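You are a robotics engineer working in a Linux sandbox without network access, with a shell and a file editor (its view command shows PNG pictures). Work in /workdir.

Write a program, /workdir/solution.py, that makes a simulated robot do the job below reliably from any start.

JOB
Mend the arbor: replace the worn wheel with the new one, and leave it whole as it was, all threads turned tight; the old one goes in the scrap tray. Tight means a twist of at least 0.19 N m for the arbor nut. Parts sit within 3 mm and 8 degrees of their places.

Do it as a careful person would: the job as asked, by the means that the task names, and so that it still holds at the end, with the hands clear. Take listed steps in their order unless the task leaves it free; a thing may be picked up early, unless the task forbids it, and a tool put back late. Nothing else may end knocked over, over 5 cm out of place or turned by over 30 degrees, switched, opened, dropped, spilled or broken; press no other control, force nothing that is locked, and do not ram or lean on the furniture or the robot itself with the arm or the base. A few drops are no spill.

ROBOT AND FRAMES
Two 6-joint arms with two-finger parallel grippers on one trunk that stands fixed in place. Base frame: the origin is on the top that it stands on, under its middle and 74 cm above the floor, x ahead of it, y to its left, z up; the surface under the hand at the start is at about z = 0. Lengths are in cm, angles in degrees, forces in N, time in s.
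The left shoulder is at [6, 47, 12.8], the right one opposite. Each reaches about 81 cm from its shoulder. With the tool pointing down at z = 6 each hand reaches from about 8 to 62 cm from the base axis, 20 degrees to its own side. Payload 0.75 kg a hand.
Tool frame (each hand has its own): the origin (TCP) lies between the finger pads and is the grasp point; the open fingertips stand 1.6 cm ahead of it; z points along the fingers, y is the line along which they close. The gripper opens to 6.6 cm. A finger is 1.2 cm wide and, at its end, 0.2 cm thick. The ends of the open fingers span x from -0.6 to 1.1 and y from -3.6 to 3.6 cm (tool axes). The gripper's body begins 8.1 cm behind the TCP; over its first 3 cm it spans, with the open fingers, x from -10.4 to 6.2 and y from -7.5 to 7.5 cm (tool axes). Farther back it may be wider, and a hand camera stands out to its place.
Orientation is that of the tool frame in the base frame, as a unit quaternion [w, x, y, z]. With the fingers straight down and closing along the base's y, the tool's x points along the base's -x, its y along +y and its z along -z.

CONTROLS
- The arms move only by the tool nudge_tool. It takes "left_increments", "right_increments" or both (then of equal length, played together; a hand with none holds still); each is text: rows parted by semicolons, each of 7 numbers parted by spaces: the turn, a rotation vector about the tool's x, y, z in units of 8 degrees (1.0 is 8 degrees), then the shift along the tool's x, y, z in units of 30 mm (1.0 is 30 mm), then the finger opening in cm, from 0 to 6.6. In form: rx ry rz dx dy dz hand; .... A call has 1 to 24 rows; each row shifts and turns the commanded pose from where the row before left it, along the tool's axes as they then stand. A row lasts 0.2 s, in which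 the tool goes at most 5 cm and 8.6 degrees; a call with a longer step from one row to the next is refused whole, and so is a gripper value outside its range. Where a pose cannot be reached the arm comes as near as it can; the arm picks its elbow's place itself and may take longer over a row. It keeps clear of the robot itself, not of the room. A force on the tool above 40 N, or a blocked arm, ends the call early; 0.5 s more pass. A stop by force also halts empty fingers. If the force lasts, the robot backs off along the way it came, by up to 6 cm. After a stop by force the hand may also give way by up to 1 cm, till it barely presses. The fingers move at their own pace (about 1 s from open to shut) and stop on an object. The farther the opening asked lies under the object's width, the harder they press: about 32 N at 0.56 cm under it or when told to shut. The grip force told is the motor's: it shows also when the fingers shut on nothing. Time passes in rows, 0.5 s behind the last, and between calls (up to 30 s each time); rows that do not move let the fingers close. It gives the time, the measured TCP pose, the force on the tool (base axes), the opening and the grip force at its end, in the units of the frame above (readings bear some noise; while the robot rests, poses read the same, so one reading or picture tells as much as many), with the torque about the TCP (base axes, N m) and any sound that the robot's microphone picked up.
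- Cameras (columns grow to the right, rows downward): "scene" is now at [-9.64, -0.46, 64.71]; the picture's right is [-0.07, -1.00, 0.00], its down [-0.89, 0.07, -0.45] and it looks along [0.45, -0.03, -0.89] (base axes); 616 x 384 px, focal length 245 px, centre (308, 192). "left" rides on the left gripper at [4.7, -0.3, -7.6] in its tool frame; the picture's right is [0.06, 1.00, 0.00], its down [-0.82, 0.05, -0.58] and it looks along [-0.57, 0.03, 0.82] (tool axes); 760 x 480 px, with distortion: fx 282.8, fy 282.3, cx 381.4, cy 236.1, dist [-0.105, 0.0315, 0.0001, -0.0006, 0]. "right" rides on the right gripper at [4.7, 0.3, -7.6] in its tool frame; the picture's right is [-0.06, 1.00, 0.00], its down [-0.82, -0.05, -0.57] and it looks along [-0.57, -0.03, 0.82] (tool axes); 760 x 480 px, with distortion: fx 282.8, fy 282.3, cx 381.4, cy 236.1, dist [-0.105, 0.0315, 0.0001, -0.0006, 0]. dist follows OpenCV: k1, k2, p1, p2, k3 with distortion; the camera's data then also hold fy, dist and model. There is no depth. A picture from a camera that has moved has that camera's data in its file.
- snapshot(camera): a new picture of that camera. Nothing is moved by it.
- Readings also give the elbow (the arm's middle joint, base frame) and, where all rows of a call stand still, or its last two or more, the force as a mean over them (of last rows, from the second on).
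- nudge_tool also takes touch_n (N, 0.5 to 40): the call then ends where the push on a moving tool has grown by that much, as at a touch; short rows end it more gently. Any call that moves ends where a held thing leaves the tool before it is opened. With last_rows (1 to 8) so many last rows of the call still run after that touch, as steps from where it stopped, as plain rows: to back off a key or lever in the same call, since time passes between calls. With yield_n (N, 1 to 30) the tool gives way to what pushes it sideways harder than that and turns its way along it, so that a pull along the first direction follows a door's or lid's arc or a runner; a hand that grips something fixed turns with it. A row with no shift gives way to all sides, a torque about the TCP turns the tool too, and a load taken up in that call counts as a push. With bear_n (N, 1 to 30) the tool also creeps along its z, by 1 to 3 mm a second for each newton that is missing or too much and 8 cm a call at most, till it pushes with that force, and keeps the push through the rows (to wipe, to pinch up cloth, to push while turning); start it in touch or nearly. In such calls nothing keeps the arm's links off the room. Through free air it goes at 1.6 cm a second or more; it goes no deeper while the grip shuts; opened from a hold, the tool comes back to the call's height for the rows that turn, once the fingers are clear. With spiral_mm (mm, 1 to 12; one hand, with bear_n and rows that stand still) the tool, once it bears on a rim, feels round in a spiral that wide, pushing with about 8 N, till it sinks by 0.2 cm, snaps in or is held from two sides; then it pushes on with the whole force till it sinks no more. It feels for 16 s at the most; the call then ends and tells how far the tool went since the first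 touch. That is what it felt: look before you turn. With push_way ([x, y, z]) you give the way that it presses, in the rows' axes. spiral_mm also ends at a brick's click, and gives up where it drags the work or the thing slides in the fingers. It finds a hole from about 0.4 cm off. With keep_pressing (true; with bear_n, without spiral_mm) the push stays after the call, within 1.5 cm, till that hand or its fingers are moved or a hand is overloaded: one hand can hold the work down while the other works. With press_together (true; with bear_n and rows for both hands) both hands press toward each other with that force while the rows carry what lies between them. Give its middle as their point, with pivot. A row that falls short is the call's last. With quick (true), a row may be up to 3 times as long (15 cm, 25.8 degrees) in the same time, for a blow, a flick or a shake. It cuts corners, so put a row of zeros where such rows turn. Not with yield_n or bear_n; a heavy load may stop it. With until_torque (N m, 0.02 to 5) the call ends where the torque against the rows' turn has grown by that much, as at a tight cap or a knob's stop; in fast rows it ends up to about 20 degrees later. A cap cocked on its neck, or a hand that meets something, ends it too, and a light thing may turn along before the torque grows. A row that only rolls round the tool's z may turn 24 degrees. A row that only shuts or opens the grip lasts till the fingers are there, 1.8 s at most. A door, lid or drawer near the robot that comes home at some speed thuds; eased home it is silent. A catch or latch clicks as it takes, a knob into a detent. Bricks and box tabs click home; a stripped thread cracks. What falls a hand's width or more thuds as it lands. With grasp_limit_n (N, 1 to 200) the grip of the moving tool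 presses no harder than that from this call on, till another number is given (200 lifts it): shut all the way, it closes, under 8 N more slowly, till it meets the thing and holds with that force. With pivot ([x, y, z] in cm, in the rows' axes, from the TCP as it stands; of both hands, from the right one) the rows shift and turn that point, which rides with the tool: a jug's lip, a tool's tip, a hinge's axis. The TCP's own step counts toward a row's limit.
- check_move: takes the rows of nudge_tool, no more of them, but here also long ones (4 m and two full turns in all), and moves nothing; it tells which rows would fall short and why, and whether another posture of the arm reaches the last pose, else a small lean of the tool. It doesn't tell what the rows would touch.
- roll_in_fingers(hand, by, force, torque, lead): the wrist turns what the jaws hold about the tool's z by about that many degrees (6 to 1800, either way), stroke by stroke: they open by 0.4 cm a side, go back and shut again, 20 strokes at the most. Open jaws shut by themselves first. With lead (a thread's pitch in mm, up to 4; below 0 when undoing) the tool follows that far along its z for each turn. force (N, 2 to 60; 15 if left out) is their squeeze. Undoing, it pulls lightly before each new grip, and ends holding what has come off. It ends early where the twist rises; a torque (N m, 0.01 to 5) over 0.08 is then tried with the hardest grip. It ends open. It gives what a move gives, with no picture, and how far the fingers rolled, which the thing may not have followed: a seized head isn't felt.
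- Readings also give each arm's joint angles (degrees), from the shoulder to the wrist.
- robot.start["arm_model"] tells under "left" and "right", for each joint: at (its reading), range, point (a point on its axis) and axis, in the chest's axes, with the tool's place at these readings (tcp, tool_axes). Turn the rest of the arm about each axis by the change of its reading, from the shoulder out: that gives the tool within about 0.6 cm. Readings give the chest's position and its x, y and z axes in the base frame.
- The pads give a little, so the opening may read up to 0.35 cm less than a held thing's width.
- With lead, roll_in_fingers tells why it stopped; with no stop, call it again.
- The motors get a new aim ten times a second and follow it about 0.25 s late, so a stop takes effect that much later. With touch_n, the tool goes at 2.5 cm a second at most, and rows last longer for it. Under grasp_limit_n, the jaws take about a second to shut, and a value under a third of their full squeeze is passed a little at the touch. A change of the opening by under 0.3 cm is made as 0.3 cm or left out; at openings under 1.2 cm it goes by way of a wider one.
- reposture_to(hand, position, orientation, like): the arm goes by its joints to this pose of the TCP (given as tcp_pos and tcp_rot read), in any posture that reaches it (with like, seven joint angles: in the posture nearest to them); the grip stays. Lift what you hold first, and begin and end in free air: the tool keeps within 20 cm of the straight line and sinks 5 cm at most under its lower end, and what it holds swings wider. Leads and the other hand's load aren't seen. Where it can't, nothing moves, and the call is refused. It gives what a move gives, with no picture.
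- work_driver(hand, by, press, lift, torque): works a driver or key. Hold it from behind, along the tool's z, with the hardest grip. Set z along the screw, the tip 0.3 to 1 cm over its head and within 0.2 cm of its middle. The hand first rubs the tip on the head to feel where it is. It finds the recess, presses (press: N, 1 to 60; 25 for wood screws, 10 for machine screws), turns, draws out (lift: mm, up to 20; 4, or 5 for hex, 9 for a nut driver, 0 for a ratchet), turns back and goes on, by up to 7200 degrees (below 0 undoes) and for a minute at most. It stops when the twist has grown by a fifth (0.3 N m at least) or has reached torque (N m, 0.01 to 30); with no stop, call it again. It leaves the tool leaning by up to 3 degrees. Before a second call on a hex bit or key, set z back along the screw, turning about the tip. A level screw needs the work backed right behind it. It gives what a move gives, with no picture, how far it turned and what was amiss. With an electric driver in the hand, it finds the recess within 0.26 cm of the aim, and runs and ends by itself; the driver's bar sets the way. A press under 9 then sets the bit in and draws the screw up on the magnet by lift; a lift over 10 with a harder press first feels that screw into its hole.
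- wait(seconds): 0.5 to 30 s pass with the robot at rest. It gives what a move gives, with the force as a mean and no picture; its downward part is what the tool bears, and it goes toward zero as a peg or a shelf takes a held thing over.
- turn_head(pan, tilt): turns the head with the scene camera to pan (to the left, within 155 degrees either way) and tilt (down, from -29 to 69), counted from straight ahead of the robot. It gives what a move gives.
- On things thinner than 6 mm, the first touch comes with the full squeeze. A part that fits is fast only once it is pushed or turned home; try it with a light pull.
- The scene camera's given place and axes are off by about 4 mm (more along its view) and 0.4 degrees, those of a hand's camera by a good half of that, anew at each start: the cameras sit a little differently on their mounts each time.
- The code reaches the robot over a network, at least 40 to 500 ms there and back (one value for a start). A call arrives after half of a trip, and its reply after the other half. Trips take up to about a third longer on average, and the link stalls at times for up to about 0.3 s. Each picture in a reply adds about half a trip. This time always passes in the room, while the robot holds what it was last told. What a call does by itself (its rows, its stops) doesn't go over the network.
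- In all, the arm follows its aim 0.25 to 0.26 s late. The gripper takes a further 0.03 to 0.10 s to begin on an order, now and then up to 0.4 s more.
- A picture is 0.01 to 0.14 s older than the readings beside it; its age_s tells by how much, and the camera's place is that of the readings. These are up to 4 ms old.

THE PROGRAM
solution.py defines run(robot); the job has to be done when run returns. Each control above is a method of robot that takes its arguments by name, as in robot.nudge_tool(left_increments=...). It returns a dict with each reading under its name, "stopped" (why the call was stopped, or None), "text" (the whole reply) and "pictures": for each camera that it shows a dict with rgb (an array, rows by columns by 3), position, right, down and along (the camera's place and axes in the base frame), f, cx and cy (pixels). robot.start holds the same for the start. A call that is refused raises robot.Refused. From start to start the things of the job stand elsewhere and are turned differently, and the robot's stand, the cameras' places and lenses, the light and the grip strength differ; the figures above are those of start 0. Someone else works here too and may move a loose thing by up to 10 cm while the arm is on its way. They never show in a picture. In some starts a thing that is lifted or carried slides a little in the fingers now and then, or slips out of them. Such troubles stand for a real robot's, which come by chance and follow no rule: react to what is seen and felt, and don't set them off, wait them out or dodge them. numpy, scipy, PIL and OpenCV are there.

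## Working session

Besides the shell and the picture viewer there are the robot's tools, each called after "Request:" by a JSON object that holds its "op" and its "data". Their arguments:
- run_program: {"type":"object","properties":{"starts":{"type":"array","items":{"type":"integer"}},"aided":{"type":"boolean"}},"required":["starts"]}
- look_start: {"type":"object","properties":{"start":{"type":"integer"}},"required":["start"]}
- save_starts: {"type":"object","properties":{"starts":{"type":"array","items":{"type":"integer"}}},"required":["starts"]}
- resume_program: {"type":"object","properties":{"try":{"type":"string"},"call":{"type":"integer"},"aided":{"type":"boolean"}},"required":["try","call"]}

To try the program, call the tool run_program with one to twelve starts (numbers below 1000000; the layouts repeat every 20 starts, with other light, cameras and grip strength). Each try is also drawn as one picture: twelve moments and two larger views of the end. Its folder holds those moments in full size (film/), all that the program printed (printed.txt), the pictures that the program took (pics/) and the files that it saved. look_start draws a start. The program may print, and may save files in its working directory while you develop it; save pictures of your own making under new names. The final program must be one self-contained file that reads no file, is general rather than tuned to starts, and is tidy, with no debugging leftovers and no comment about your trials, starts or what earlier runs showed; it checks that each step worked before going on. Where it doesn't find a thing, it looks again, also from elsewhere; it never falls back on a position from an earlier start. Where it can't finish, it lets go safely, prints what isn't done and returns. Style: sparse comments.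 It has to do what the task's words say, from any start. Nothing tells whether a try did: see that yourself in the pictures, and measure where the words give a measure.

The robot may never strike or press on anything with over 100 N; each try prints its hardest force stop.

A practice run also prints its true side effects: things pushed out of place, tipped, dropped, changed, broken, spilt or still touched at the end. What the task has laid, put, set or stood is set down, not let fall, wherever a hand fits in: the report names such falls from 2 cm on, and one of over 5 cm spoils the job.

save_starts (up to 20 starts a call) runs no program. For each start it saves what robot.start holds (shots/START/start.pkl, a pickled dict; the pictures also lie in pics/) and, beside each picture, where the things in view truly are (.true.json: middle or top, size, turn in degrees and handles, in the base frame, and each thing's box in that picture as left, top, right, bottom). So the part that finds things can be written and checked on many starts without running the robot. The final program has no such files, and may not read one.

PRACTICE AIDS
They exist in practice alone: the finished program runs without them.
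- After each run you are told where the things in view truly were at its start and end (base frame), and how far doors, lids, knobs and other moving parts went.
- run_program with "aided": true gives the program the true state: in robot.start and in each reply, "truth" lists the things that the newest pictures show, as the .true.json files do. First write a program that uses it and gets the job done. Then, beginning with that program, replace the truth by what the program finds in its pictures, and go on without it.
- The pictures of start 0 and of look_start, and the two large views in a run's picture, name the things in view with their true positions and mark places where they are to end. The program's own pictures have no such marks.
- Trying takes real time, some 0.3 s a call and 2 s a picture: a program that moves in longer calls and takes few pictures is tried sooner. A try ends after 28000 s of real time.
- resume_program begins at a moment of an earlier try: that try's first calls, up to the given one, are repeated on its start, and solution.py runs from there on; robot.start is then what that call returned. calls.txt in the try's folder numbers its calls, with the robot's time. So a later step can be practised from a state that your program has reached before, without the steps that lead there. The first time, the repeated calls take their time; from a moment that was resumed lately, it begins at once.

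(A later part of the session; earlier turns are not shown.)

```bash
cd /workdir && cat dev/find.py dev/parts.py
```

```text
# ---------------------------------------------------------------- finding things

def find_box(view, colour, half, z, middle=(25, 0), reach=40, yaws=range(-90, 90, 3)):
    """The pose of a box of that colour and half size on the table, or None. Part of it may be hidden."""
    cell = 0.25
    g = np.arange(-reach, reach + 1e-6, cell)
    P = np.stack(np.meshgrid(g + middle[0], g + middle[1], [z], indexing='ij'), -1)[:, :, 0]
    uv = view.pixel(P)
    seen = view.free(uv) & (apply(inv(view.camera), P)[..., 2] > 1)
    image = np.float32(np.where(sample(view.colour(colour), uv) > 0.5, 1, -0.5) * seen)
    g = np.arange(-10, 10.01, cell)
    cells = np.stack(np.meshgrid(g, g, [0], indexing='ij'), -1)[:, :, 0]
    best = (half[0] * half[1], None)
    for yaw in sorted(yaws, key=lambda yaw: abs(yaw - np.mean(yaws) - 1)):
        inside = np.clip((half - abs(cells @ yawed(yaw))[..., :2]).min(2) / cell + 0.5, 0, 1)
        area = cv2.filter2D(image, -1, np.float32(inside), borderType=cv2.BORDER_CONSTANT) * cell ** 2
        if area.max() > best[0] + 0.5:
            best = area.max(), pose(yawed(yaw), P[area > area.max() - 2].mean(0) * [1, 1, 0])
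    return best[1]


# ---------------------------------------------------------------- the parts

class Part:
    """A round part. Its frame stands on its underside, which lies at the height seat on the arbor.

    Top and under are the radii of the edges on its faces; rim is the stretch of height where it is widest."""

    def __init__(self, name, colour, radius, height, seat, top, under=None, rim=None, shiny=False):
        self.name, self.colour, self.radius, self.height, self.seat = name, colour, radius, height, seat
        self.one_way, self.shiny = under is not None, shiny
        self.circles = [(r, height, 1) for r in top] + [(r, 0, -1) for r in under or top]
        self.rim = rim or (0, height)
        self.middle = np.mean(self.rim) * UP
        self.corners = np.vstack([Drum(None, radius, *self.rim).corners(), Drum(None, 0.65 * radius, 0, height).corners()])

    def model(self, z=0):
        body = Drum('steel', self.radius, z + self.rim[0], z + self.rim[1], shiny=self.shiny)
        return [body] + [Circle(r, z + h, face) for r, h, face in self.circles]

    def attitudes(self):
        """The ways in which it can lie: flat, leaning on something, or on its rim."""
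        ways = [np.eye(3)] + [leaning(yaw, tilt) for tilt in (20, 40) for yaw in range(0, 360, 30)]
        return self.both_ways(ways + [leaning(yaw, 90) for yaw in range(0, 180, 15)])

    def both_ways(self, ways):
        return ways + [R @ DOWN for R in ways if self.one_way]

    def foot(self, R):
        """From its middle to where it rests when so turned."""
        P = (self.corners - self.middle) @ R.T
        return P[P[:, 2] < P[:, 2].min() + 0.02].mean(0)

    def rests_at(self, T):
        return apply(T, self.middle) + self.foot(T[:3, :3])


NEW = Part('new wheel', 'pink', 2.9, 1.6, 4.4, (0.88, 2.14))
WORN = Part('worn wheel', 'maroon', 2.9, 1.6, 4.4, (0.88, 2.14))
SPACER = Part('spacer', 'yellow', 1.78, 1.8, 6.0, (0.88,), shiny=True)
BLUE = Part('blue wheel', 'blue', 2.9, 1.3, 7.8, (0.88, 2.14))
FLANGE = Part('flange', 'grey', 1.98, 1.0, 9.1, (0.88,), shiny=True)
NUT = Part('nut', 'black', 1.89, 1.5, 10.15, (0.68,), (0.7, 1.22), (0.55, 1.5))
CAP = Part('cap', 'yellow', 1.0, 1.6, 11.9, (), (0.63,), (0, 1.4))


def lies_flat(T):
    return abs(T[2, 2]) > 0.985


def outline_scores(view, T, part, places):
    """How well the picture's edges follow the part's outline at each place. T leads from their frame to the camera.

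    Gives the mean along the outline, and a sum that favours the pose which explains more edges."""
    eye = inv(T)[:3, 3] - places - part.middle
    steep, out = unit(eye)[:, 2:], compass(20)
    arc = np.cross(UP, out) * 2 * np.pi / len(out)
    low, high = part.rim
    facing = eye @ out.T > part.radius
    rim = np.where((facing & ~(part.shiny & (abs(steep) > 0.7))) == (steep > 0), low, high)[..., None]
    side = part.radius * unit(np.cross(eye, UP))[:, None] * np.repeat([-1, 1], 3)[:, None]
    curves = [(part.radius * out + (low + high - rim) * UP, part.radius * arc, facing & (abs(steep) > 0.25)),
              (part.radius * out + rim * UP, part.radius * arc, 1),
              (side + np.tile(np.linspace(low, high, 7)[1::2], 2)[:, None] * UP, (high - low) / 3 * UP, 1)]
    curves += [(r * out + z * UP, r * arc, face * steep > 0.25) for r, z, face in part.circles]
    found, seen, whole = np.zeros((3, len(curves), len(places)))
    for k, (P, step, shown) in enumerate(curves):
        if np.any(shown):
            Q = apply(T, places[:, None] + P).astype(np.float32)
            uv = view.project(Q)
            d = view.project(Q + 0.1 * step @ T[:3, :3].T) - uv
            du, dv = np.moveaxis(unit(d), 2, 0)
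            field, length = sample(view.edge_field(), uv), np.linalg.norm(d, axis=2) * shown
            whole[k] = length.sum(1)
            length = length * view.free(uv)
            found[k] = (length * (field[..., 0] * (dv * dv - du * du) - field[..., 1] * 2 * du * dv)).sum(1)
            seen[k] = length.sum(1)
    gain = found - 0.3 * seen
    # The first curve, the other edge of the near wall, often doesn't show.
    return (found[1:].sum(0) / np.maximum(seen[1:].sum(0), 0.7 * whole[1:].sum(0)),
            (gain[1:].sum(0) + np.maximum(gain[0], 0)) / whole[1:3].sum(0))


def colour_share(view, T, part):
    """How much of the part has its colour at the pose T (part to camera). Glare doesn't count."""
    mask = np.zeros_like(view.blocked)
    cv2.fillConvexPoly(mask, cv2.convexHull(np.int32(view.project(apply(T, part.corners)))), 1)
    mask = (mask > view.blocked) & (~view.glare | (part is FLANGE))
    return view.colour(part.colour)[mask].sum() / (mask.sum() + 20)


def has_colour(view, T, part):
    return colour_share(view, inv(view.camera) @ T, part) > {'grey': 0.8, 'black': 0.8, 'yellow': 0.25}.get(part.colour, 0.15)


def fitted(view, part, guesses, spread, most):
    """The likeliest of the guesses, fitted to the picture. A guess is an attitude with places for the part's middle.

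    Gives each pose with a mark for the likeness."""
    rough = []
    for R, middles in guesses:
        if len(middles):
            T, places = inv(view.camera) @ pose(R, (0, 0, 0)), middles @ R - part.middle
            gains = np.concatenate([outline_scores(view, T, part, p)[1] for p in np.array_split(places, len(places) // 8000 + 1)])
            for _ in range(3):
                best = gains.argmax()
                rough.append((gains[best], T @ shift(*places[best])))
                gains[np.linalg.norm(places - places[best], axis=1) < part.radius] = -1
    tried = []
    for gain, T in sorted(rough, key=lambda r: -r[0]):
        middle = apply(T, part.middle)
        if gain > 0 and len(tried) < most and sum(np.linalg.norm(middle - m) < part.radius for m in tried) < 8:
            tried.append(middle)
            fit = fit_model(view, T, part.model(), part.middle, spread(view.camera @ T), (5, 4, 3, 2, 2))[0]
            (mean,), (gain,) = outline_scores(view, fit, part, np.zeros((1, 3)))
            if mean > 0.45:
                yield mean + gain, view.camera @ fit


def likely_rays(view, part):
    """Directions, two pixels apart, near which there are edges and some of the part's colour."""
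    size = 2 * int(0.75 * part.radius * view.f[0] / view.camera[2, 3]) + 9
    edges = cv2.blur(np.linalg.norm(view.edge_field(), axis=2), (5, 5)) > 0.25
    tinted = (cv2.blur(view.colour(part.colour), (3, 3)) > 0.5) | view.glare
    near = [cv2.dilate(np.uint8(m > view.blocked), np.ones((size, size))) for m in (edges, tinted)]
    uv = 2.0 * np.argwhere((near[0] & near[1])[::2, ::2])[:, ::-1]
    K = np.array([[view.f[0], 0, view.c[0]], [0, view.f[1], view.c[1]], [0, 0, 1]])
    flat = cv2.undistortPoints(np.vstack([uv, view.c])[:, None], K, view.dist)[:-1, 0]
    rays = unit(np.c_[flat, np.ones(len(flat))]) @ view.camera[:3, :3].T
    return rays[rays[:, 2] < -0.4]


def find_lying(view, part, attitudes, floor, allowed, most, last=None):
    """The poses in which the part seems to lie, with their marks, best first.

    Floor gives the level under points; allowed tells where the part's middle may be; last is its latest known pose."""
    eye, rays, guesses, found = view.camera[:3, 3], likely_rays(view, part), [], []
    ground = eye + rays * (1 - eye[2]) / rays[:, 2:]
    for level in np.unique(floor(ground[allowed(ground)])):
        for R in attitudes:
            foot = part.foot(R)
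            P = eye + rays * (level - foot[2] - eye[2]) / rays[:, 2:]
            P = P[allowed(P)]
            guesses.append((R, P[floor(P + foot) == level]))
    if last is not None:
        guesses.append((last[:3, :3], apply(last, part.middle) + np.mgrid[-0.6:0.61:0.08, -0.6:0.61:0.08, -0.3:0.31:0.15].reshape(3, -1).T))

    def spread(T):
        return [0.3, 0.3, 0.3] + [0.5 if lies_flat(T) else 8] * 2 + [0.01]

    for mark, T in fitted(view, part, guesses, spread, most):
        foot = part.rests_at(T)
        afloat = abs(foot[2] - floor(foot[None])[0])
        if afloat < 0.9:
            found.append((mark - 0.25 * afloat + 0.1 * (lies_flat(T) or abs(T[2, 2]) < 0.1), T))
    return sorted(found, key=lambda f: -f[0])


def find_held(view, part, expected):
    """The pose of the part between the fingers, near the expected one, or None. All is in the tool's frame."""
    middles = apply(expected, part.middle) + np.mgrid[-1.3:1.31:0.07, -0.1:0.11:0.1, -1.2:1.21:0.1].reshape(3, -1).T
    found = [(mark - 0.3 * (by != 0), T) for by in (0, -12, 12, -24, 24) for mark, T in fitted(
        view, part, [(leaning(0, by) @ expected[:3, :3], middles)], lambda T: [0.3, 0.1, 0.3, 0.5, 2, 0.01], 1)]
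    return max(found, key=lambda f: f[0], default=(0, None))[1]
```

```bash
cd /workdir && sed -n 1,420p dev/job.py
```

```text
# ---------------------------------------------------------------- the job

HOLD = 2.0
LEANS = (-50, 38)
PITCH = 0.175
THREAD = 1.15
STROKE = (-125, 85)
TIGHT = 0.42


def hand_points(opening):
    """Points on the gripper and the wrist, in the tool's frame."""
    points = [np.mgrid[-10.4:6.3:0.83, -7.5:7.6:1, -8.1:-8:1].reshape(3, -1).T, [(6.2, y, -6.8) for y in range(-2, 3)],
              np.mgrid[-10.4:6.3:16.6, -7.5:7.6:1.5, -11.1:-9:1.5].reshape(3, -1).T]
    points += [4.5 * compass(12) - z * UP for z in range(12, 25, 2)]
    for z in np.linspace(-5.5, TIP, 9):
        back, front, thick = [np.interp(z, (-5.5, -4, -2, TIP), v)
                              for v in ((-2.6, -2.1, -1.4, -0.6), (2.2, 2, 1.6, 1.1), (4.2, 4.2, 2, 0.3))]
        points.append([(x, side * (opening / 2 + y), z) for side in (-1, 1)
                       for x in np.linspace(back, front, 3) for y in np.linspace(0, thick, 3)])
    return np.vstack(points)


def opening_for(part):
    return min(2 * part.radius + 1.5, OPEN)


def slant_of(part, grasp):
    """By how many degrees the held part leans when the tool stands upright."""
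    slant = np.degrees(np.arctan2(-grasp[0, 2], -grasp[2, 2]))
    return slant if part.one_way else (slant + 90) % 180 - 90


def in_fingers(part, T):
    """The pose that a part takes when the fingers close on it at T, all in the tool's frame."""
    R = DOWN @ leaning(0, slant_of(part, T))
    return pose(R, apply(T, part.middle) * (1, 0, 1) - R @ part.middle)


def righting_lean(slant):
    """The tool's lean that sets a part with this slant down flat or, failing that, on its rim."""
    for end, slack in ((0, 22), (90, 8), (-90, 8)):
        lean = np.clip(end - slant, *LEANS)
        if abs(lean + slant - end) < slack:
            return lean
    return 0


class Job:
    def __init__(self, robot):
        self.robot = robot
        self.hand = Hand(robot, 'left')
        self.arbor = self.tray = None
        self.stack = [WORN, SPACER, BLUE, FLANGE, NUT, CAP]
        self.raised = {}
        self.loose = {}
        self.tumbled = set()
        self.cluttered = []
        self.tried_ways = []
        self.part = self.grasp = None

    @property
    def axis(self):
        return self.arbor[:3, 3]

    @property
    def held(self):
        return self.hand.tool @ self.grasp

    def place_of(self, part):
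        return apply(self.loose[part], part.middle)

    # ------------------------------------------------------------ room to move

    def floor(self, P, without=None):
        """The height of what lies under the points: table, plate, tray or a loose part."""
        level = np.zeros(len(P))
        for T, half, z in ((self.arbor, PLATE[:2], PLATE[2]), (self.tray, TRAY[:2], TRAY_FLOOR)):
            level[(abs(apply(inv(T), P)[:, :2]) < half).all(1)] = z
        for part, T in self.loose.items():
            if part is not without and lies_flat(T):
                level[np.linalg.norm((P - self.place_of(part))[:, :2], axis=1) < part.radius] += part.height
        return level

    def gaps(self, P, without=None):
        """How far the points keep from each thing that stands on the table."""
        drums = [(self.axis, 1.0, SHAFT_TOP), (self.axis, 3.3, 4.4), ((0, 0), 5.5, 3), ((0, 0), 3, 70),
                 (self.hand.points[0], 11, 4), (self.hand.points[0], 7, 20)]
        drums += [(self.axis, p.radius, self.raised.get(p, p.seat) + p.height) for p in self.stack if p is not without]
        drums += [(self.place_of(p), p.radius, apply(T, p.corners)[:, 2].max()) for p, T in self.loose.items() if p is not without]
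        gaps = [np.maximum(np.linalg.norm(P[:, :2] - at[:2], axis=1) - r, P[:, 2] - top) for at, r, top in drums]
        for T, size, wall in ((self.arbor, PLATE, 99), (self.tray, TRAY, 0.4)):
            outside = (abs(apply(inv(T), P)[:, :2]) - size[:2]).max(1)
            gaps.append(np.max([outside, -outside - wall, P[:, 2] - size[2] - 0.2], 0))
        # The leaflet leans back behind the arbor and whatever lies on the table.
        front = max([self.axis[0] + 10] + [self.place_of(p)[0] + p.radius + 1 for p in self.loose])
        gaps.append(front + 0.6 * P[:, 2] - P[:, 0])
        return np.min(gaps, 1)

    def travel(self, target):
        """Goes to the target, as high on the way as need be."""
        here, points = self.hand.tool, hand_points(2 * self.part.radius if self.part else self.hand.opening)
        if self.part:
            points = np.vstack([points, apply(self.grasp, np.vstack([self.part.corners, self.part.corners * (0.3, 0.3, 1)]))])
        poses, heights = [here] + self.hand.way(target, at=here, step=2), []
        for T in poses:
            P = apply(T, points)
            heights.append(next((z for z in np.arange(T[2, 3], 20, 0.5) if self.gaps(P + (z - T[2, 3]) * UP).min() > 1.2),
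                                max(17, T[2, 3])))
        heights = maximum_filter1d(heights, 3) if len(poses) > 3 else np.array([max(heights)] * len(poses))
        heights = np.minimum(np.maximum.accumulate(heights), np.maximum.accumulate(heights[::-1])[::-1])
        stopped = self.hand.move(*[lifted(T, z - T[2, 3]) for T, z in zip(poses, heights)], target, step=3)
        self.check_hold()
        if stopped:
            raise Miss('the hand was stopped on its way')

    def check_hold(self):
        if self.part and self.hand.width < 2 * self.part.radius - 0.6:
            raise Miss('the %s left the fingers' % self.part.name)

    # ------------------------------------------------------------ looking

    def scene(self):
        return View(self.robot.snapshot(camera='scene')['pictures']['scene'])

    def look(self):
        """A picture from the hand, in which what it holds is found anew and then masked."""
        view = self.hand.look()
        if self.part:
            self.check_hold()
            camera, view.camera = view.camera, self.hand.mount
            grasp = find_held(view, self.part, self.grasp)
            self.grasp, view.camera = self.grasp if grasp is None else in_fingers(self.part, grasp), camera
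            view.block(apply(inv(camera) @ self.held, self.part.corners), 4)
        return view

    def arbor_model(self):
        model = [Slab('green', *PLATE)] + [Drum('bolt', 0.47, 1.45, 1.7, at) for at in BOLTS]
        model += [Drum(None, 2, 3.4, 4.4), Drum('steel', 0.8, 4.4, SHOULDER - 0.2), Drum(None, 0.6, SHOULDER, SHAFT_TOP - 0.1)]
        for part in self.stack:
            z = self.raised.get(part, part.seat)
            model += part.model(z) if part in (self.stack[-1], BLUE) and z == part.seat else [Drum(None, part.radius, z, z + part.height)]
        if CAP not in self.stack:
            model.append(Circle(0.52, SHAFT_TOP))
        return model

    def sight_arbor(self, learn=False):
        view = self.look()
        T, share, _ = fit_model(view, inv(view.camera) @ self.arbor, self.arbor_model(), 6 * UP,
                                [0.5, 0.5, 0.5, 1, 1, 1], (10, 7, 5, 3, 2, 2))
        if share > 0.45:
            view.camera = self.arbor @ inv(T)
            self.hand.sighted(view.camera, learn)
        return view

    def overviews(self):
        yield self.scene()
        for place, pan in (((22, 34), 0), ((30, 38), 20)):
            self.hand.move(over(place, 28))
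            self.robot.turn_head(pan=pan, tilt=60)
            yield self.scene()
        self.hand.move(over((26, 4), 28))
        yield self.hand.look()

    def first_sight(self):
        """Finds the camera's mount and, from a rough guess, the arbor. Tells whether both were seen."""
        hand = self.hand
        if not hand.find_mount(hand.look()):
            return False
        view = hand.look()
        model = [Slab('green', *PLATE)] + [Drum('bolt', 0.47, 1.45, 1.7, at) for at in BOLTS] + [
            Drum({BLUE: 'blue', CAP: 'yellow'}.get(p), p.radius, p.seat + p.rim[0], p.seat + p.rim[1]) for p in self.stack]
        T = inv(view.camera) @ self.arbor
        du, dv = best_shift(view, T, model, 60)
        T = pose(turn([-dv / view.f[1], du / view.f[0], 0]), (0, 0, 0)) @ T
        T, share, _ = fit_model(view, T, model, 6 * UP, [2, 2, 2, 6, 6, 6], (16, 14, 10, 7, 5, 4, 3, 2, 2))
        if share > 0.5:
            hand.sighted(self.arbor @ inv(T), True)
        return share > 0.5

    def survey(self):
        """Finds arbor, tray and new wheel, and learns how the arm's readings differ from its true pose."""
        hand, other = self.hand, Hand(self.robot, 'right')
        other.move(over((24, -36), other.tool[2, 3]))
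        for view in self.overviews():
            self.arbor = find_box(view, 'green', PLATE[:2], 1.0)
            self.tray = find_box(view, 'red', TRAY[:2], 1.6)
            if self.arbor is not None and self.tray is not None:
                break
        else:
            raise Trouble('the arbor or the tray is not found')
        for T in self.spot(view, NEW, self.axis, 45)[:1]:
            self.loose[NEW] = T
        for x, y, z in ((0, 0, 21), (2, 3, 23), (-3, -2, 22), (4, 0, 25)):
            hand.move(over(self.axis + (x, y, 0), z))
            if self.first_sight():
                break
        else:
            raise Trouble('the arbor is not seen from the hand')
        for x, y, z in ((3, 9, 18), (-5, 3, 18), (0, 0, 16.5)):
            hand.move(over(self.axis + (x, y, 0), z))
            self.sight_arbor(True)
        if NEW not in self.loose:
            self.search(NEW, self.axis + (6, 10, 0))

    def height_on_shaft(self, view, part):
        """The height of the part's underside if it is seen on the shaft, level or cocked, else None."""
        if part is not CAP:
            view.block(apply(inv(view.camera) @ self.arbor, Drum(None, 0.6, part.seat + part.height + 0.8, SHAFT_TOP).corners()), 2)
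        middles = self.axis + part.middle + np.arange(part.seat - 0.1, SHAFT_TOP + 0.1, 0.05)[:, None] * UP
        for attitudes, lowest in (([np.eye(3)], part.seat - 0.15), ([leaning(yaw, 15) for yaw in range(0, 360, 45)], part.seat + 0.5)):
            found = [(mark, apply(T, part.middle)[2] - part.middle[2]) for mark, T in fitted(
                view, part, [(R, middles) for R in attitudes], lambda T: [0.06, 0.06, 0.2, 1, 1, 0.01], 3)
                if mark > 0.9 and has_colour(view, T, part)]
            if found and max(found)[1] > lowest:
                return max(found)[1]
        return None

    def lying(self, view, part, allowed, most, last=None):
        attitudes = part.attitudes() if part in self.tumbled else [np.eye(3)]
        return find_lying(view, part, attitudes, partial(self.floor, without=part), allowed, most, last)

    def refresh(self, view, part, doubtful=False):
        """Tells whether the loose part is seen where it is thought to lie, and corrects its pose."""
        near, tumbled = self.place_of(part), part in self.tumbled
        for mark, T in self.lying(view, part, lambda P: np.linalg.norm((P - near)[:, :2], axis=1) < 2.5,
                                  *((8, self.loose[part]) if tumbled else (1,))):
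            if mark > 1.0 and has_colour(view, T, part) if tumbled or doubtful else mark > 0.8:
                self.loose[part] = T
                return True
        return False

    def spot(self, view, part, near, reach, on_others=False):
        """Poses, best first, in which the part may lie within reach of a place. Masks the known things."""
        known = [apply(self.arbor, Drum(None, *d).corners()) for d in ((2.1, 3.4, 4.4), (0.8, 4.4, SHAFT_TOP))]
        known += [self.axis + p.seat * UP + p.corners for p in self.stack]
        for other in list(self.loose):
            if other is not part and not on_others and view.free(view.pixel(self.place_of(other))):
                self.refresh(view, other, True)
                known.append(apply(self.loose[other], other.corners))
        for P in known:
            view.block(apply(inv(view.camera), P), 2)

        def allowed(P):
            far = [np.linalg.norm(P[:, :2] - at[:2], axis=1) for at in (near, self.axis, (0, 0), self.hand.points[0])]
            return (far[0] < reach) & (far[1] > 3) & (far[2] > 5.5) & (far[3] > 9) & (P[:, 0] < self.axis[0] + 16)

        poses = []
        for mark, T in self.lying(view, part, allowed, 20):
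            if mark > 0.9 and has_colour(view, T, part) and all(np.linalg.norm(gap(T, U)[:3]) > 3 for U in poses):
                poses.append(T)
        return poses

    def lookouts(self, near):
        """Poses from which to search: first around the given place, then all over the table."""
        places = np.mgrid[3:37:11, -18:75:18].reshape(2, -1).T
        places = sorted(places, key=lambda p: np.linalg.norm(p - near[:2]))
        views = [(near, 19, yaw) for yaw in (0, -90, 75)] + [(p, 22, yaw) for yaw in (0, -110) for p in places]
        for place, z, yaw in views:
            T = over(place, z, yaw)
            if self.hand.reaches(T) and self.gaps(apply(T, hand_points(OPEN))).min() > 2:
                yield T

    def search(self, part, near):
        """Looks for a loose part till the hand hovers over it. Gives the yaw and lean for taking it."""
        lookouts = list(self.lookouts(near))
        for k, lookout in enumerate(lookouts[:6] + lookouts):
            self.loose.pop(part, None)
            self.travel(lookout)
            for T in self.spot(self.look(), part, lookout[:3, 3], 32, on_others=6 <= k < 10)[:2]:
                self.loose[part] = T
                way = self.approach(part)
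                if way:
                    return way
            self.tumbled.add(part)
        raise Trouble('the %s is not found where it can be taken' % part.name)

    # ------------------------------------------------------------ taking

    def close_on(self, part, grasp=pose(DOWN, PAD + HOLD * UP)):
        self.hand.grip(max(2 * part.radius - 0.8, 0))
        if abs(self.hand.width - 2 * part.radius + 0.1) > 0.35:
            raise Miss('the fingers did not close on the %s' % part.name)
        self.part, self.grasp = part, grasp

    def tips_clear(self, tool, part, opening, by):
        """The pose, lifted till the fingertips stand so far over the floor."""
        tips = apply(tool, [(x, y, TIP) for x in (-0.6, 1.1) for y in (-opening / 2 - 0.3, 0, opening / 2 + 0.3)])
        return lifted(tool, max(0, (self.floor(tips, part) + by - tips[:, 2]).max()))

    def grasp_pose(self, part, yaw, lean):
        """The tool's pose for taking a loose part by its rim. On a tilted part, the yaw is set across its axis."""
        T = self.loose[part]
        if not lies_flat(T):
            yaw += (bearing(T[:3, 2]) - yaw + 90) % 180 - 90
        foot = part.rests_at(T)
        tool = over(self.place_of(part), self.place_of(part)[2], yaw, lean) @ shift(0, 0, -1)
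        return self.tips_clear(tool, part, opening_for(part), HOLD - TIP + foot[2] - self.floor(foot[None], part)[0])

    def best_grasp(self, part):
        """The yaw and lean that leave the most room and best serve to set the part right, or None."""
        points, choices = hand_points(opening_for(part)), []
        for yaw in range(-165, 166, 15) if lies_flat(self.loose[part]) else (-90, 90):
            for lean in (0, 12, 24, 31, LEANS[1], -12, -24):
                tool = self.grasp_pose(part, yaw, lean)
                grasp = inv(tool) @ self.loose[part]
                slant = slant_of(part, grasp)
                gaps = self.gaps(apply(tool, points), part)
                cost = (np.maximum(2 - gaps, 0) ** 2).sum() / 3 + 10 * np.maximum(-gaps, 0).sum()
                cost += 10 * max(apply(grasp, part.middle)[2] - TIP, 0) + abs(lean) / 60 + abs(yaw_of(tool)) / 200
                cost += abs(slant + righting_lean(slant)) / 30 + (abs(slant) > 8)
                cost += 0.4 * sum(abs(yaw_of(tool) - y) < 25 and lean == l for y, l in self.tried_ways)
                choices.append((cost, yaw_of(tool), lean))
        for cost, yaw, lean in sorted(choices):
            tool = self.grasp_pose(part, yaw, lean)
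            if cost < 20 and all(self.hand.reaches(T) for T in (tool, tool @ shift(0, 0, -7), lifted(tool, 10))):
                return yaw, lean
        return None

    def hover(self, part, target, room):
        """The pose back along the fingers at which they stand so far clear of the loose part."""
        return target @ shift(0, 0, apply(inv(target) @ self.loose[part], part.corners)[:, 2].min() - TIP - room)

    def approach(self, part):
        """Hovers over a loose part, following it if it has moved. Gives the yaw and lean for taking it, or None."""
        rechecked = False
        for _ in range(6):
            way = self.best_grasp(part)
            if way is None:
                return None
            for close, room, slack in ((False, 5.5, 1.5), (True, 1.2, 0.8)):
                place, axis = self.place_of(part), self.loose[part][:3, 2]
                self.travel(self.hover(part, self.grasp_pose(part, *way), room))
                view = self.look()
                if not self.refresh(view, part):
                    found = self.spot(view, part, place, 13)
                    if found:
                        self.loose[part] = found[0]
                    elif close and not rechecked:
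                        rechecked = True
                        break
                    elif part in self.tumbled or not close:
                        self.tried_ways.append(way)
                        return None
                alike = axis @ self.loose[part][:3, 2]
                if np.linalg.norm(self.place_of(part) - place) > slack or (alike if part.one_way else abs(alike)) < 0.96:
                    break
            else:
                return way
        return None

    def pick(self, part):
        hand, near = self.hand, self.place_of(part) if part in self.loose else self.axis + (0, 14, 0)
        hand.opening = opening_for(part)
        way = part in self.loose and self.approach(part) or self.search(part, near)
        self.tried_ways.append(way)
        target = self.grasp_pose(part, *way)
        hand.settle(self.hover(part, target, 0.7), 0.08)
        if hand.move(target, step=0.4, touch_n=12) and hand.move(target, step=0.3, touch_n=15):
            if apply(inv(target), hand.tool[:3, 3])[2] < -0.6:
                raise Miss('the fingers came down on the %s' % part.name)
            hand.move(lifted(hand.tool, 0.15))
        self.close_on(part, in_fingers(part, inv(hand.tool) @ self.loose[part]))
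        del self.loose[part]
        self.tried_ways = []
        hand.move(lifted(target, 3.5), step=1)
        self.check_hold()

    def holds_well(self):
        middle = apply(self.grasp, self.part.middle)
        return abs(slant_of(self.part, self.grasp)) < 10 and abs(middle[0] - PAD[0]) < 0.9 and 0 < middle[2] < 2

    def fetch(self, part):
        """Picks a loose part up, setting it down and taking it anew till it is held the right way up."""
        for _ in range(5):
            self.pick(part)
            if part in self.tumbled:
                self.look()
            if self.holds_well():
                self.tumbled.discard(part)
                return
            self.park()
        raise Trouble('the %s can not be set right' % part.name)

    def reach_down(self, part, z):
        """Brings the open fingers down around a part on the shaft."""
        hand = self.hand
        hand.opening = opening_for(part)
        self.travel(over(self.axis, max(16.5, z + part.height + 2.6)))
        self.sight_arbor()
        hand.move(over(self.axis, z + part.height + 2.6))
        self.sight_arbor()
        hand.settle(over(self.axis, z + part.height + 2.3), 0.08)
        for touch in (15, 20):
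            hand.move(over(self.axis, z + HOLD), step=0.5, touch_n=touch)
            if hand.tool[2, 3] < z + HOLD + 0.7:
                hand.settle(over(self.axis, z + HOLD), 0.08)
                return
        raise Miss('the fingers came down on the %s' % part.name)

    def draw_off(self, force):
        """Lifts the held part off the shaft."""
        hand, part = self.hand, self.part
        for _ in range(4):
            stopped = hand.move(over(self.axis, SHAFT_TOP + 1.3 + HOLD, yaw_of(hand.tool)), step=0.7, touch_n=force)
            self.check_hold()
            if not stopped or hand.tool[2, 3] > SHAFT_TOP + 0.8 + HOLD:
                self.stack.remove(part)
                self.raised.pop(part, None)
                return
        raise Miss('the %s sticks on the shaft' % part.name)

    def regrip_nut(self, z, yaw):
        hand = self.hand
        self.part = None
        hand.grip(opening_for(NUT))
        hand.roll(yaw)
        hand.settle(over(self.axis, z + HOLD, yaw), 0.13, 3)
```

```bash
cd /workdir && sed -n 420,900p dev/job.py
```

```text
        hand.settle(over(self.axis, z + HOLD, yaw), 0.13, 3)
        self.close_on(NUT)

    def nut_lifts(self):
        """Tells whether the held nut follows a light pull."""
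        hand, start = self.hand, self.hand.tool[2, 3]
        for _ in range(8):
            hand.move(lifted(hand.tool, 0.3))
            self.check_hold()
            if hand.force[2] < -15:
                break
            if hand.tool[2, 3] > start + 0.9:
                return True
        return False

    def undo_nut(self, z):
        hand, free = self.hand, NUT.seat + THREAD
        while z < free + 1.5 * THREAD:
            self.regrip_nut(min(z, free), STROKE[0])
            hand.roll(STROKE[1], 22 if z > NUT.seat + 0.05 else 9)
            self.check_hold()
            z += PITCH * (STROKE[1] - STROKE[0]) / 360
            if z > free + 0.05 and self.nut_lifts():
                return
        raise Trouble('the nut does not come off')

    def take_off(self, part):
        z = self.raised.get(part, part.seat)
        self.reach_down(part, z)
        if part is NUT and z < NUT.seat + THREAD + 0.5:
            self.undo_nut(z)
        else:
            self.close_on(part)
        self.draw_off(32 if part is CAP else 15)

    # ------------------------------------------------------------ setting down

    def let_go(self, back):
        part, self.part = self.part, None
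        self.hand.grip(opening_for(part))
        self.hand.move(self.hand.tool @ shift(0, 0, -back), step=1.5)

    def resting(self, place, yaw, lean):
        """The tool's pose, so turned, at which the held part comes to rest on the place."""
        R = pose(leaning(yaw, lean) @ DOWN, (0, 0, 0))
        middle, foot = apply(R @ self.grasp, self.part.middle), self.part.rests_at(R @ self.grasp)
        tool = shift(place[0] - middle[0], place[1] - middle[1], self.floor(place[None])[0] - foot[2]) @ R
        return self.tips_clear(tool, self.part, 2 * self.part.radius, 0.1)

    def settled(self, T):
        """The pose into which the held part falls when it is let go at the pose T."""
        part = self.part
        R = leaning(bearing(T[:3, 2]), round(tilt_of(T[:3, 2]) / 90) * 90 % (360 if part.one_way else 180))
        middle = apply(T, part.middle)
        middle[2] = self.floor(middle[None])[0] - part.foot(R)[2]
        return pose(R, middle - R @ part.middle)

    def set_down(self, place, yaw, lean):
        hand, part = self.hand, self.part
        self.travel(lifted(self.resting(place, yaw, lean), 3))
        self.look()
        target = self.resting(place, yaw, lean)
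        hand.move(lifted(target, 1.0), step=1.5, touch_n=15)
        for touch in (9, 13, 17, 21):
            self.check_hold()
            hand.move(lifted(target, -0.4), step=0.2, touch_n=touch)
            if hand.tool[2, 3] < target[2, 3] + 0.4:
                break
        self.check_hold()
        if hand.tool[2, 3] > target[2, 3] + 0.8:
            self.cluttered.append(place)
            raise Miss('something lies under the %s' % part.name)
        self.loose[part] = self.settled(self.held)
        if tilt_of(self.held[:3, 2]) > 10:
            self.tumbled.add(part)
        self.let_go(4.5)

    def free_place(self, lean, yaws):
        """A place and yaw with room to set the held part down at this lean and to take it up again."""
        part, points = self.part, hand_points(opening_for(self.part))
        ring = part.radius * compass(16) - 5 * UP
        places = np.mgrid[-25:7:1.5, 10:50:1.5, 0:1].reshape(3, -1).T + self.axis
        places = [p for p in sorted(places, key=lambda p: np.linalg.norm(p - self.axis))
                  if p[0] > 0 and all(np.linalg.norm(p - at) > 7 for at in self.cluttered)]
        for room in (1.5, 0.7):
            for place in (p for p in places if self.gaps(p + ring).min() > 2 * room):
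                for yaw in yaws:
                    tool = self.resting(place, yaw, lean)
                    after = self.settled(tool @ self.grasp)
                    again = over(place, HOLD, yaw if lies_flat(after) else bearing(after[:3, 2]), LEANS[1] * (after[2, 2] < 0.5))
                    if (all(self.gaps(apply(T, points)).min() > room for T in (tool, again)) and abs(yaw_of(again)) < 170
                            and all(self.hand.reaches(lifted(T, z)) for T in (tool, again) for z in (0, 10))):
                        return place, yaw
        raise Trouble('there is no room for the %s' % part.name)

    def park(self):
        slant = slant_of(self.part, self.grasp)
        lean = righting_lean(slant) if abs(slant) > 3 else 0
        self.set_down(*self.free_place(lean, (0,) if abs(slant) < 10 else (0, -90, -45, 45, -135, 90)), lean)

    def sight_tray(self):
        """Looks at the tray from its near side, where the held wheel doesn't hide its rim."""
        for _ in range(4):
            middle = self.tray[:3, 3]
            home = unit((self.hand.points[0] - middle) * [1, 1, 0])
            back = next((d for d in range(8, 30) if self.hand.reaches(over(middle + d * home, 17, bearing(-home)))), 30)
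            self.travel(over(middle + back * home, 11, bearing(-home)))
            yaws = np.degrees(turn_of(self.tray[:3, :3])[2]) + np.arange(-30, 31, 3)
            seen = find_box(self.look(), 'red', TRAY[:2], 1.6, middle, 22, yaws)
            if seen is None:
                seen = find_box(self.scene(), 'red', TRAY[:2], 1.6)
            if seen is not None:
                self.tray = seen
                if np.linalg.norm(seen[:3, 3] - middle) < 2:
                    return
        raise Trouble('the tray is not found')

    def tray_place(self):
        """Place, yaw and lean for setting the wheel down in the tray, leaning as little as the reach allows."""
        middle = self.tray[:3, 3]
        home = self.tray[:3, 1] * np.sign(self.tray[:3, 1] @ (self.hand.points[0] - middle))
        for lean in range(0, 31, 3):
            for offset in np.arange(0, min(lean / 4, 2.4) + 0.01, 0.6):
                way = middle + offset * home, bearing(-home), -lean
                if all(self.hand.reaches(shift(*(z * UP - 0.5 * home)) @ self.resting(*way)) for z in (0, 6)):
                    return way
        raise Trouble('the tray is out of reach')

    def in_tray(self, part):
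        return part in self.loose and self.floor(self.place_of(part)[None], part)[0] == TRAY_FLOOR

    def scrap(self):
        self.sight_tray()
        self.set_down(*self.tray_place())
        self.tumbled.discard(WORN)
        for _ in range(2):
            if self.refresh(self.look(), WORN) and self.in_tray(WORN):
                return
            self.hand.move(self.hand.tool @ shift(0, 0, -4))
        raise Miss('the worn wheel is not seen in the tray')

    # ------------------------------------------------------------ putting on

    def over_shaft(self, z):
        """The tool's pose that has the held part's underside on the axis at that height."""
        slant = slant_of(self.part, self.grasp)
        R = leaning(0, -slant * (abs(slant) > 2.5)) @ DOWN
        return pose(R, self.axis + z * UP - R @ self.grasp[:3, 3])

    def slide_on(self, rest):
        """Leads the held part over the end of the shaft."""
        hand, part = self.hand, self.part
        self.travel(self.over_shaft(SHAFT_TOP + 1.5))
        self.sight_arbor()
        if not self.holds_well():
            raise Miss('the %s has slid in the fingers' % part.name)
        hand.settle(self.over_shaft(SHAFT_TOP + 0.5), 0.05)
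        for _ in range(4):
            self.check_hold()
            hand.move(self.over_shaft(max(self.held[2, 3] - 1.6, rest - 0.3)), step=0.2, touch_n=8)
            self.check_hold()
            if self.held[2, 3] < SHAFT_TOP - 0.4:
                return
            hand.send([[0, 0, 0, 0, 0, 0, hand.opening]] * 2, bear_n=8, spiral_mm=4)
        raise Miss('the %s does not find the shaft' % part.name)

    def slide_down(self, rest):
        for touch in (10, 10, 13, 16, 19):
            if self.held[2, 3] < rest + 0.25:
                return
            self.hand.move(self.over_shaft(rest - 0.3), step=0.4, touch_n=touch)
            self.check_hold()
        if self.held[2, 3] > rest + 0.6:
            raise Miss('the %s sticks on the shaft' % self.part.name)

    def turn_home(self):
        """Turns the nut on in small steps to the end of the stroke. Tells whether it has come tight."""
        hand, twists = self.hand, []
        while yaw_of(hand.tool) > STROKE[0] + 2:
            hand.roll(yaw_of(hand.tool) - (2 if twists and twists[-1] > 0.6 * TIGHT else 3.6), rest=2)
            self.check_hold()
            twists.append(hand.reply['left_torque'][2])
            if twists[-1] > TIGHT or sum(t > 0.6 * TIGHT for t in twists) > 20:
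                return True
            if len(twists) > 2 and max(twists[-3:]) < 0.1:
                break
        return False

    def do_up_nut(self, z):
        hand, turned = self.hand, 0
        while turned < 360 * 2.2 * THREAD / PITCH:
            self.regrip_nut(max(z - PITCH * turned / 360, NUT.seat), STROKE[1])
            if turned < 400:
                hand.move(lifted(hand.tool, -0.15))
            for _ in range(4):
                stopped = hand.roll(STROKE[0], 15, until_torque=0.15)
                self.check_hold()
                if not stopped and hand.reply['left_torque'][2] < 0.15:
                    break
                if self.turn_home():
                    return
            turned += STROKE[1] - STROKE[0]
        raise Miss('the nut does not come tight')

    def press_cap(self):
        hand = self.hand
        for _ in range(16):
            if hand.snapped or hand.force[2] > 30:
                return
            hand.move(lifted(hand.tool, -0.2))
            self.check_hold()

    def put_on(self, part):
        rest = part.seat + {NUT: THREAD, CAP: 0.6}.get(part, 0)
        self.hand.snapped = False
        self.slide_on(rest)
        self.slide_down(rest)
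        self.stack.append(part)
        if part is NUT:
            self.do_up_nut(rest)
        if part is CAP:
            self.press_cap()
        felt, heights = self.held[2, 3], []
        self.let_go(2.5)
        for z in (self.hand.tool[2, 3], 17):
            self.hand.move(over(self.axis, z))
            heights.append(self.height_on_shaft(self.sight_arbor(), part))
            if heights[-1] is not None and heights[-1] < part.seat + 0.35:
                return
        if any(heights) or felt > part.seat + 0.4:
            raise Miss('the %s is not in its place' % part.name)

    # ------------------------------------------------------------ the whole

    def lay_aside(self):
        hand = self.hand
        on_shaft = np.linalg.norm(hand.tool[:2, 3] - self.axis[:2]) < 3
        hand.move(lifted(hand.tool, max(2, (SHAFT_TOP + 1.3 - self.held[2, 3]) * on_shaft)), step=0.7, touch_n=20)
        self.check_hold()
        self.park()

    def recover(self, part):
        """After a failed step, sets down what is still held or else finds out where the part is."""
        hand, last = self.hand, self.hand.tool[:3, 3]
        near = np.linalg.norm(last[:2] - self.axis[:2])
        if self.part and hand.width > 2 * part.radius - 0.6 and part not in self.stack:
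            return self.lay_aside()
        self.part = None
        self.tumbled.add(part)
        hand.grip(opening_for(part) if part in self.loose else OPEN)
        hand.move(hand.tool @ shift(0, 0, -max(17 - last[2], 0) if near < 6 else -4 * (last[2] < 8)), step=1.5)
        if part in self.loose:
            return
        if part in self.stack or near < 12 and last[2] > 6:
            self.stack = [p for p in self.stack if p is not part]
            for yaw in (0, -60):
                self.travel(over(self.axis, 17, yaw))
                z = self.height_on_shaft(self.sight_arbor(), part)
                if z is not None:
                    self.stack.append(part)
                    self.tumbled.discard(part)
                    self.raised[part] = z if z > part.seat + 0.25 else part.seat
                    return
        self.search(part, last)

    def bring(self, part, deliver):
        lost = False
        for _ in range(8):
            try:
                if lost:
                    self.recover(part)
                if self.part is None:
                    (self.take_off if part in self.stack else self.fetch)(part)
                return deliver()
            except Miss as miss:
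                print('%s; trying again' % miss)
                lost = True
        raise Trouble('the %s could not be moved' % part.name)

    def steps(self):
        steps = [('find the arbor', self.survey)]
        steps += [('take the %s off' % p.name, partial(self.bring, p, self.park)) for p in (CAP, NUT, FLANGE, BLUE, SPACER)]
        steps += [('put the worn wheel in the tray', partial(self.bring, WORN, self.scrap))]
        return steps + [('put the %s on' % p.name, partial(self.bring, p, partial(self.put_on, p)))
                        for p in (NEW, SPACER, BLUE, FLANGE, NUT, CAP)]

    def withdraw(self):
        """Sets down or lets go of what is held, and takes the hand clear."""
        if self.part in self.stack:
            self.let_go(2.5)
        elif self.part:
            try:
                self.lay_aside()
            except Miss:
                self.part = None
        self.hand.move(lifted(self.hand.tool, 2))
        self.travel(over(self.axis + (-3, 14, 0), 20))


def run(robot):
    job = Job(robot)
    steps = job.steps()
    try:
        while steps:
            steps[0][1]()
            steps.pop(0)
    except (Trouble, robot.Refused) as trouble:
        print('Stopped: %s. Not done: %s.' % (trouble, '; '.join(name for name, _ in steps)))
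    try:
        if job.arbor is not None and job.tray is not None:
            job.withdraw()
    except (Trouble, robot.Refused) as trouble:
        print('The hand is not clear: %s.' % trouble)
```

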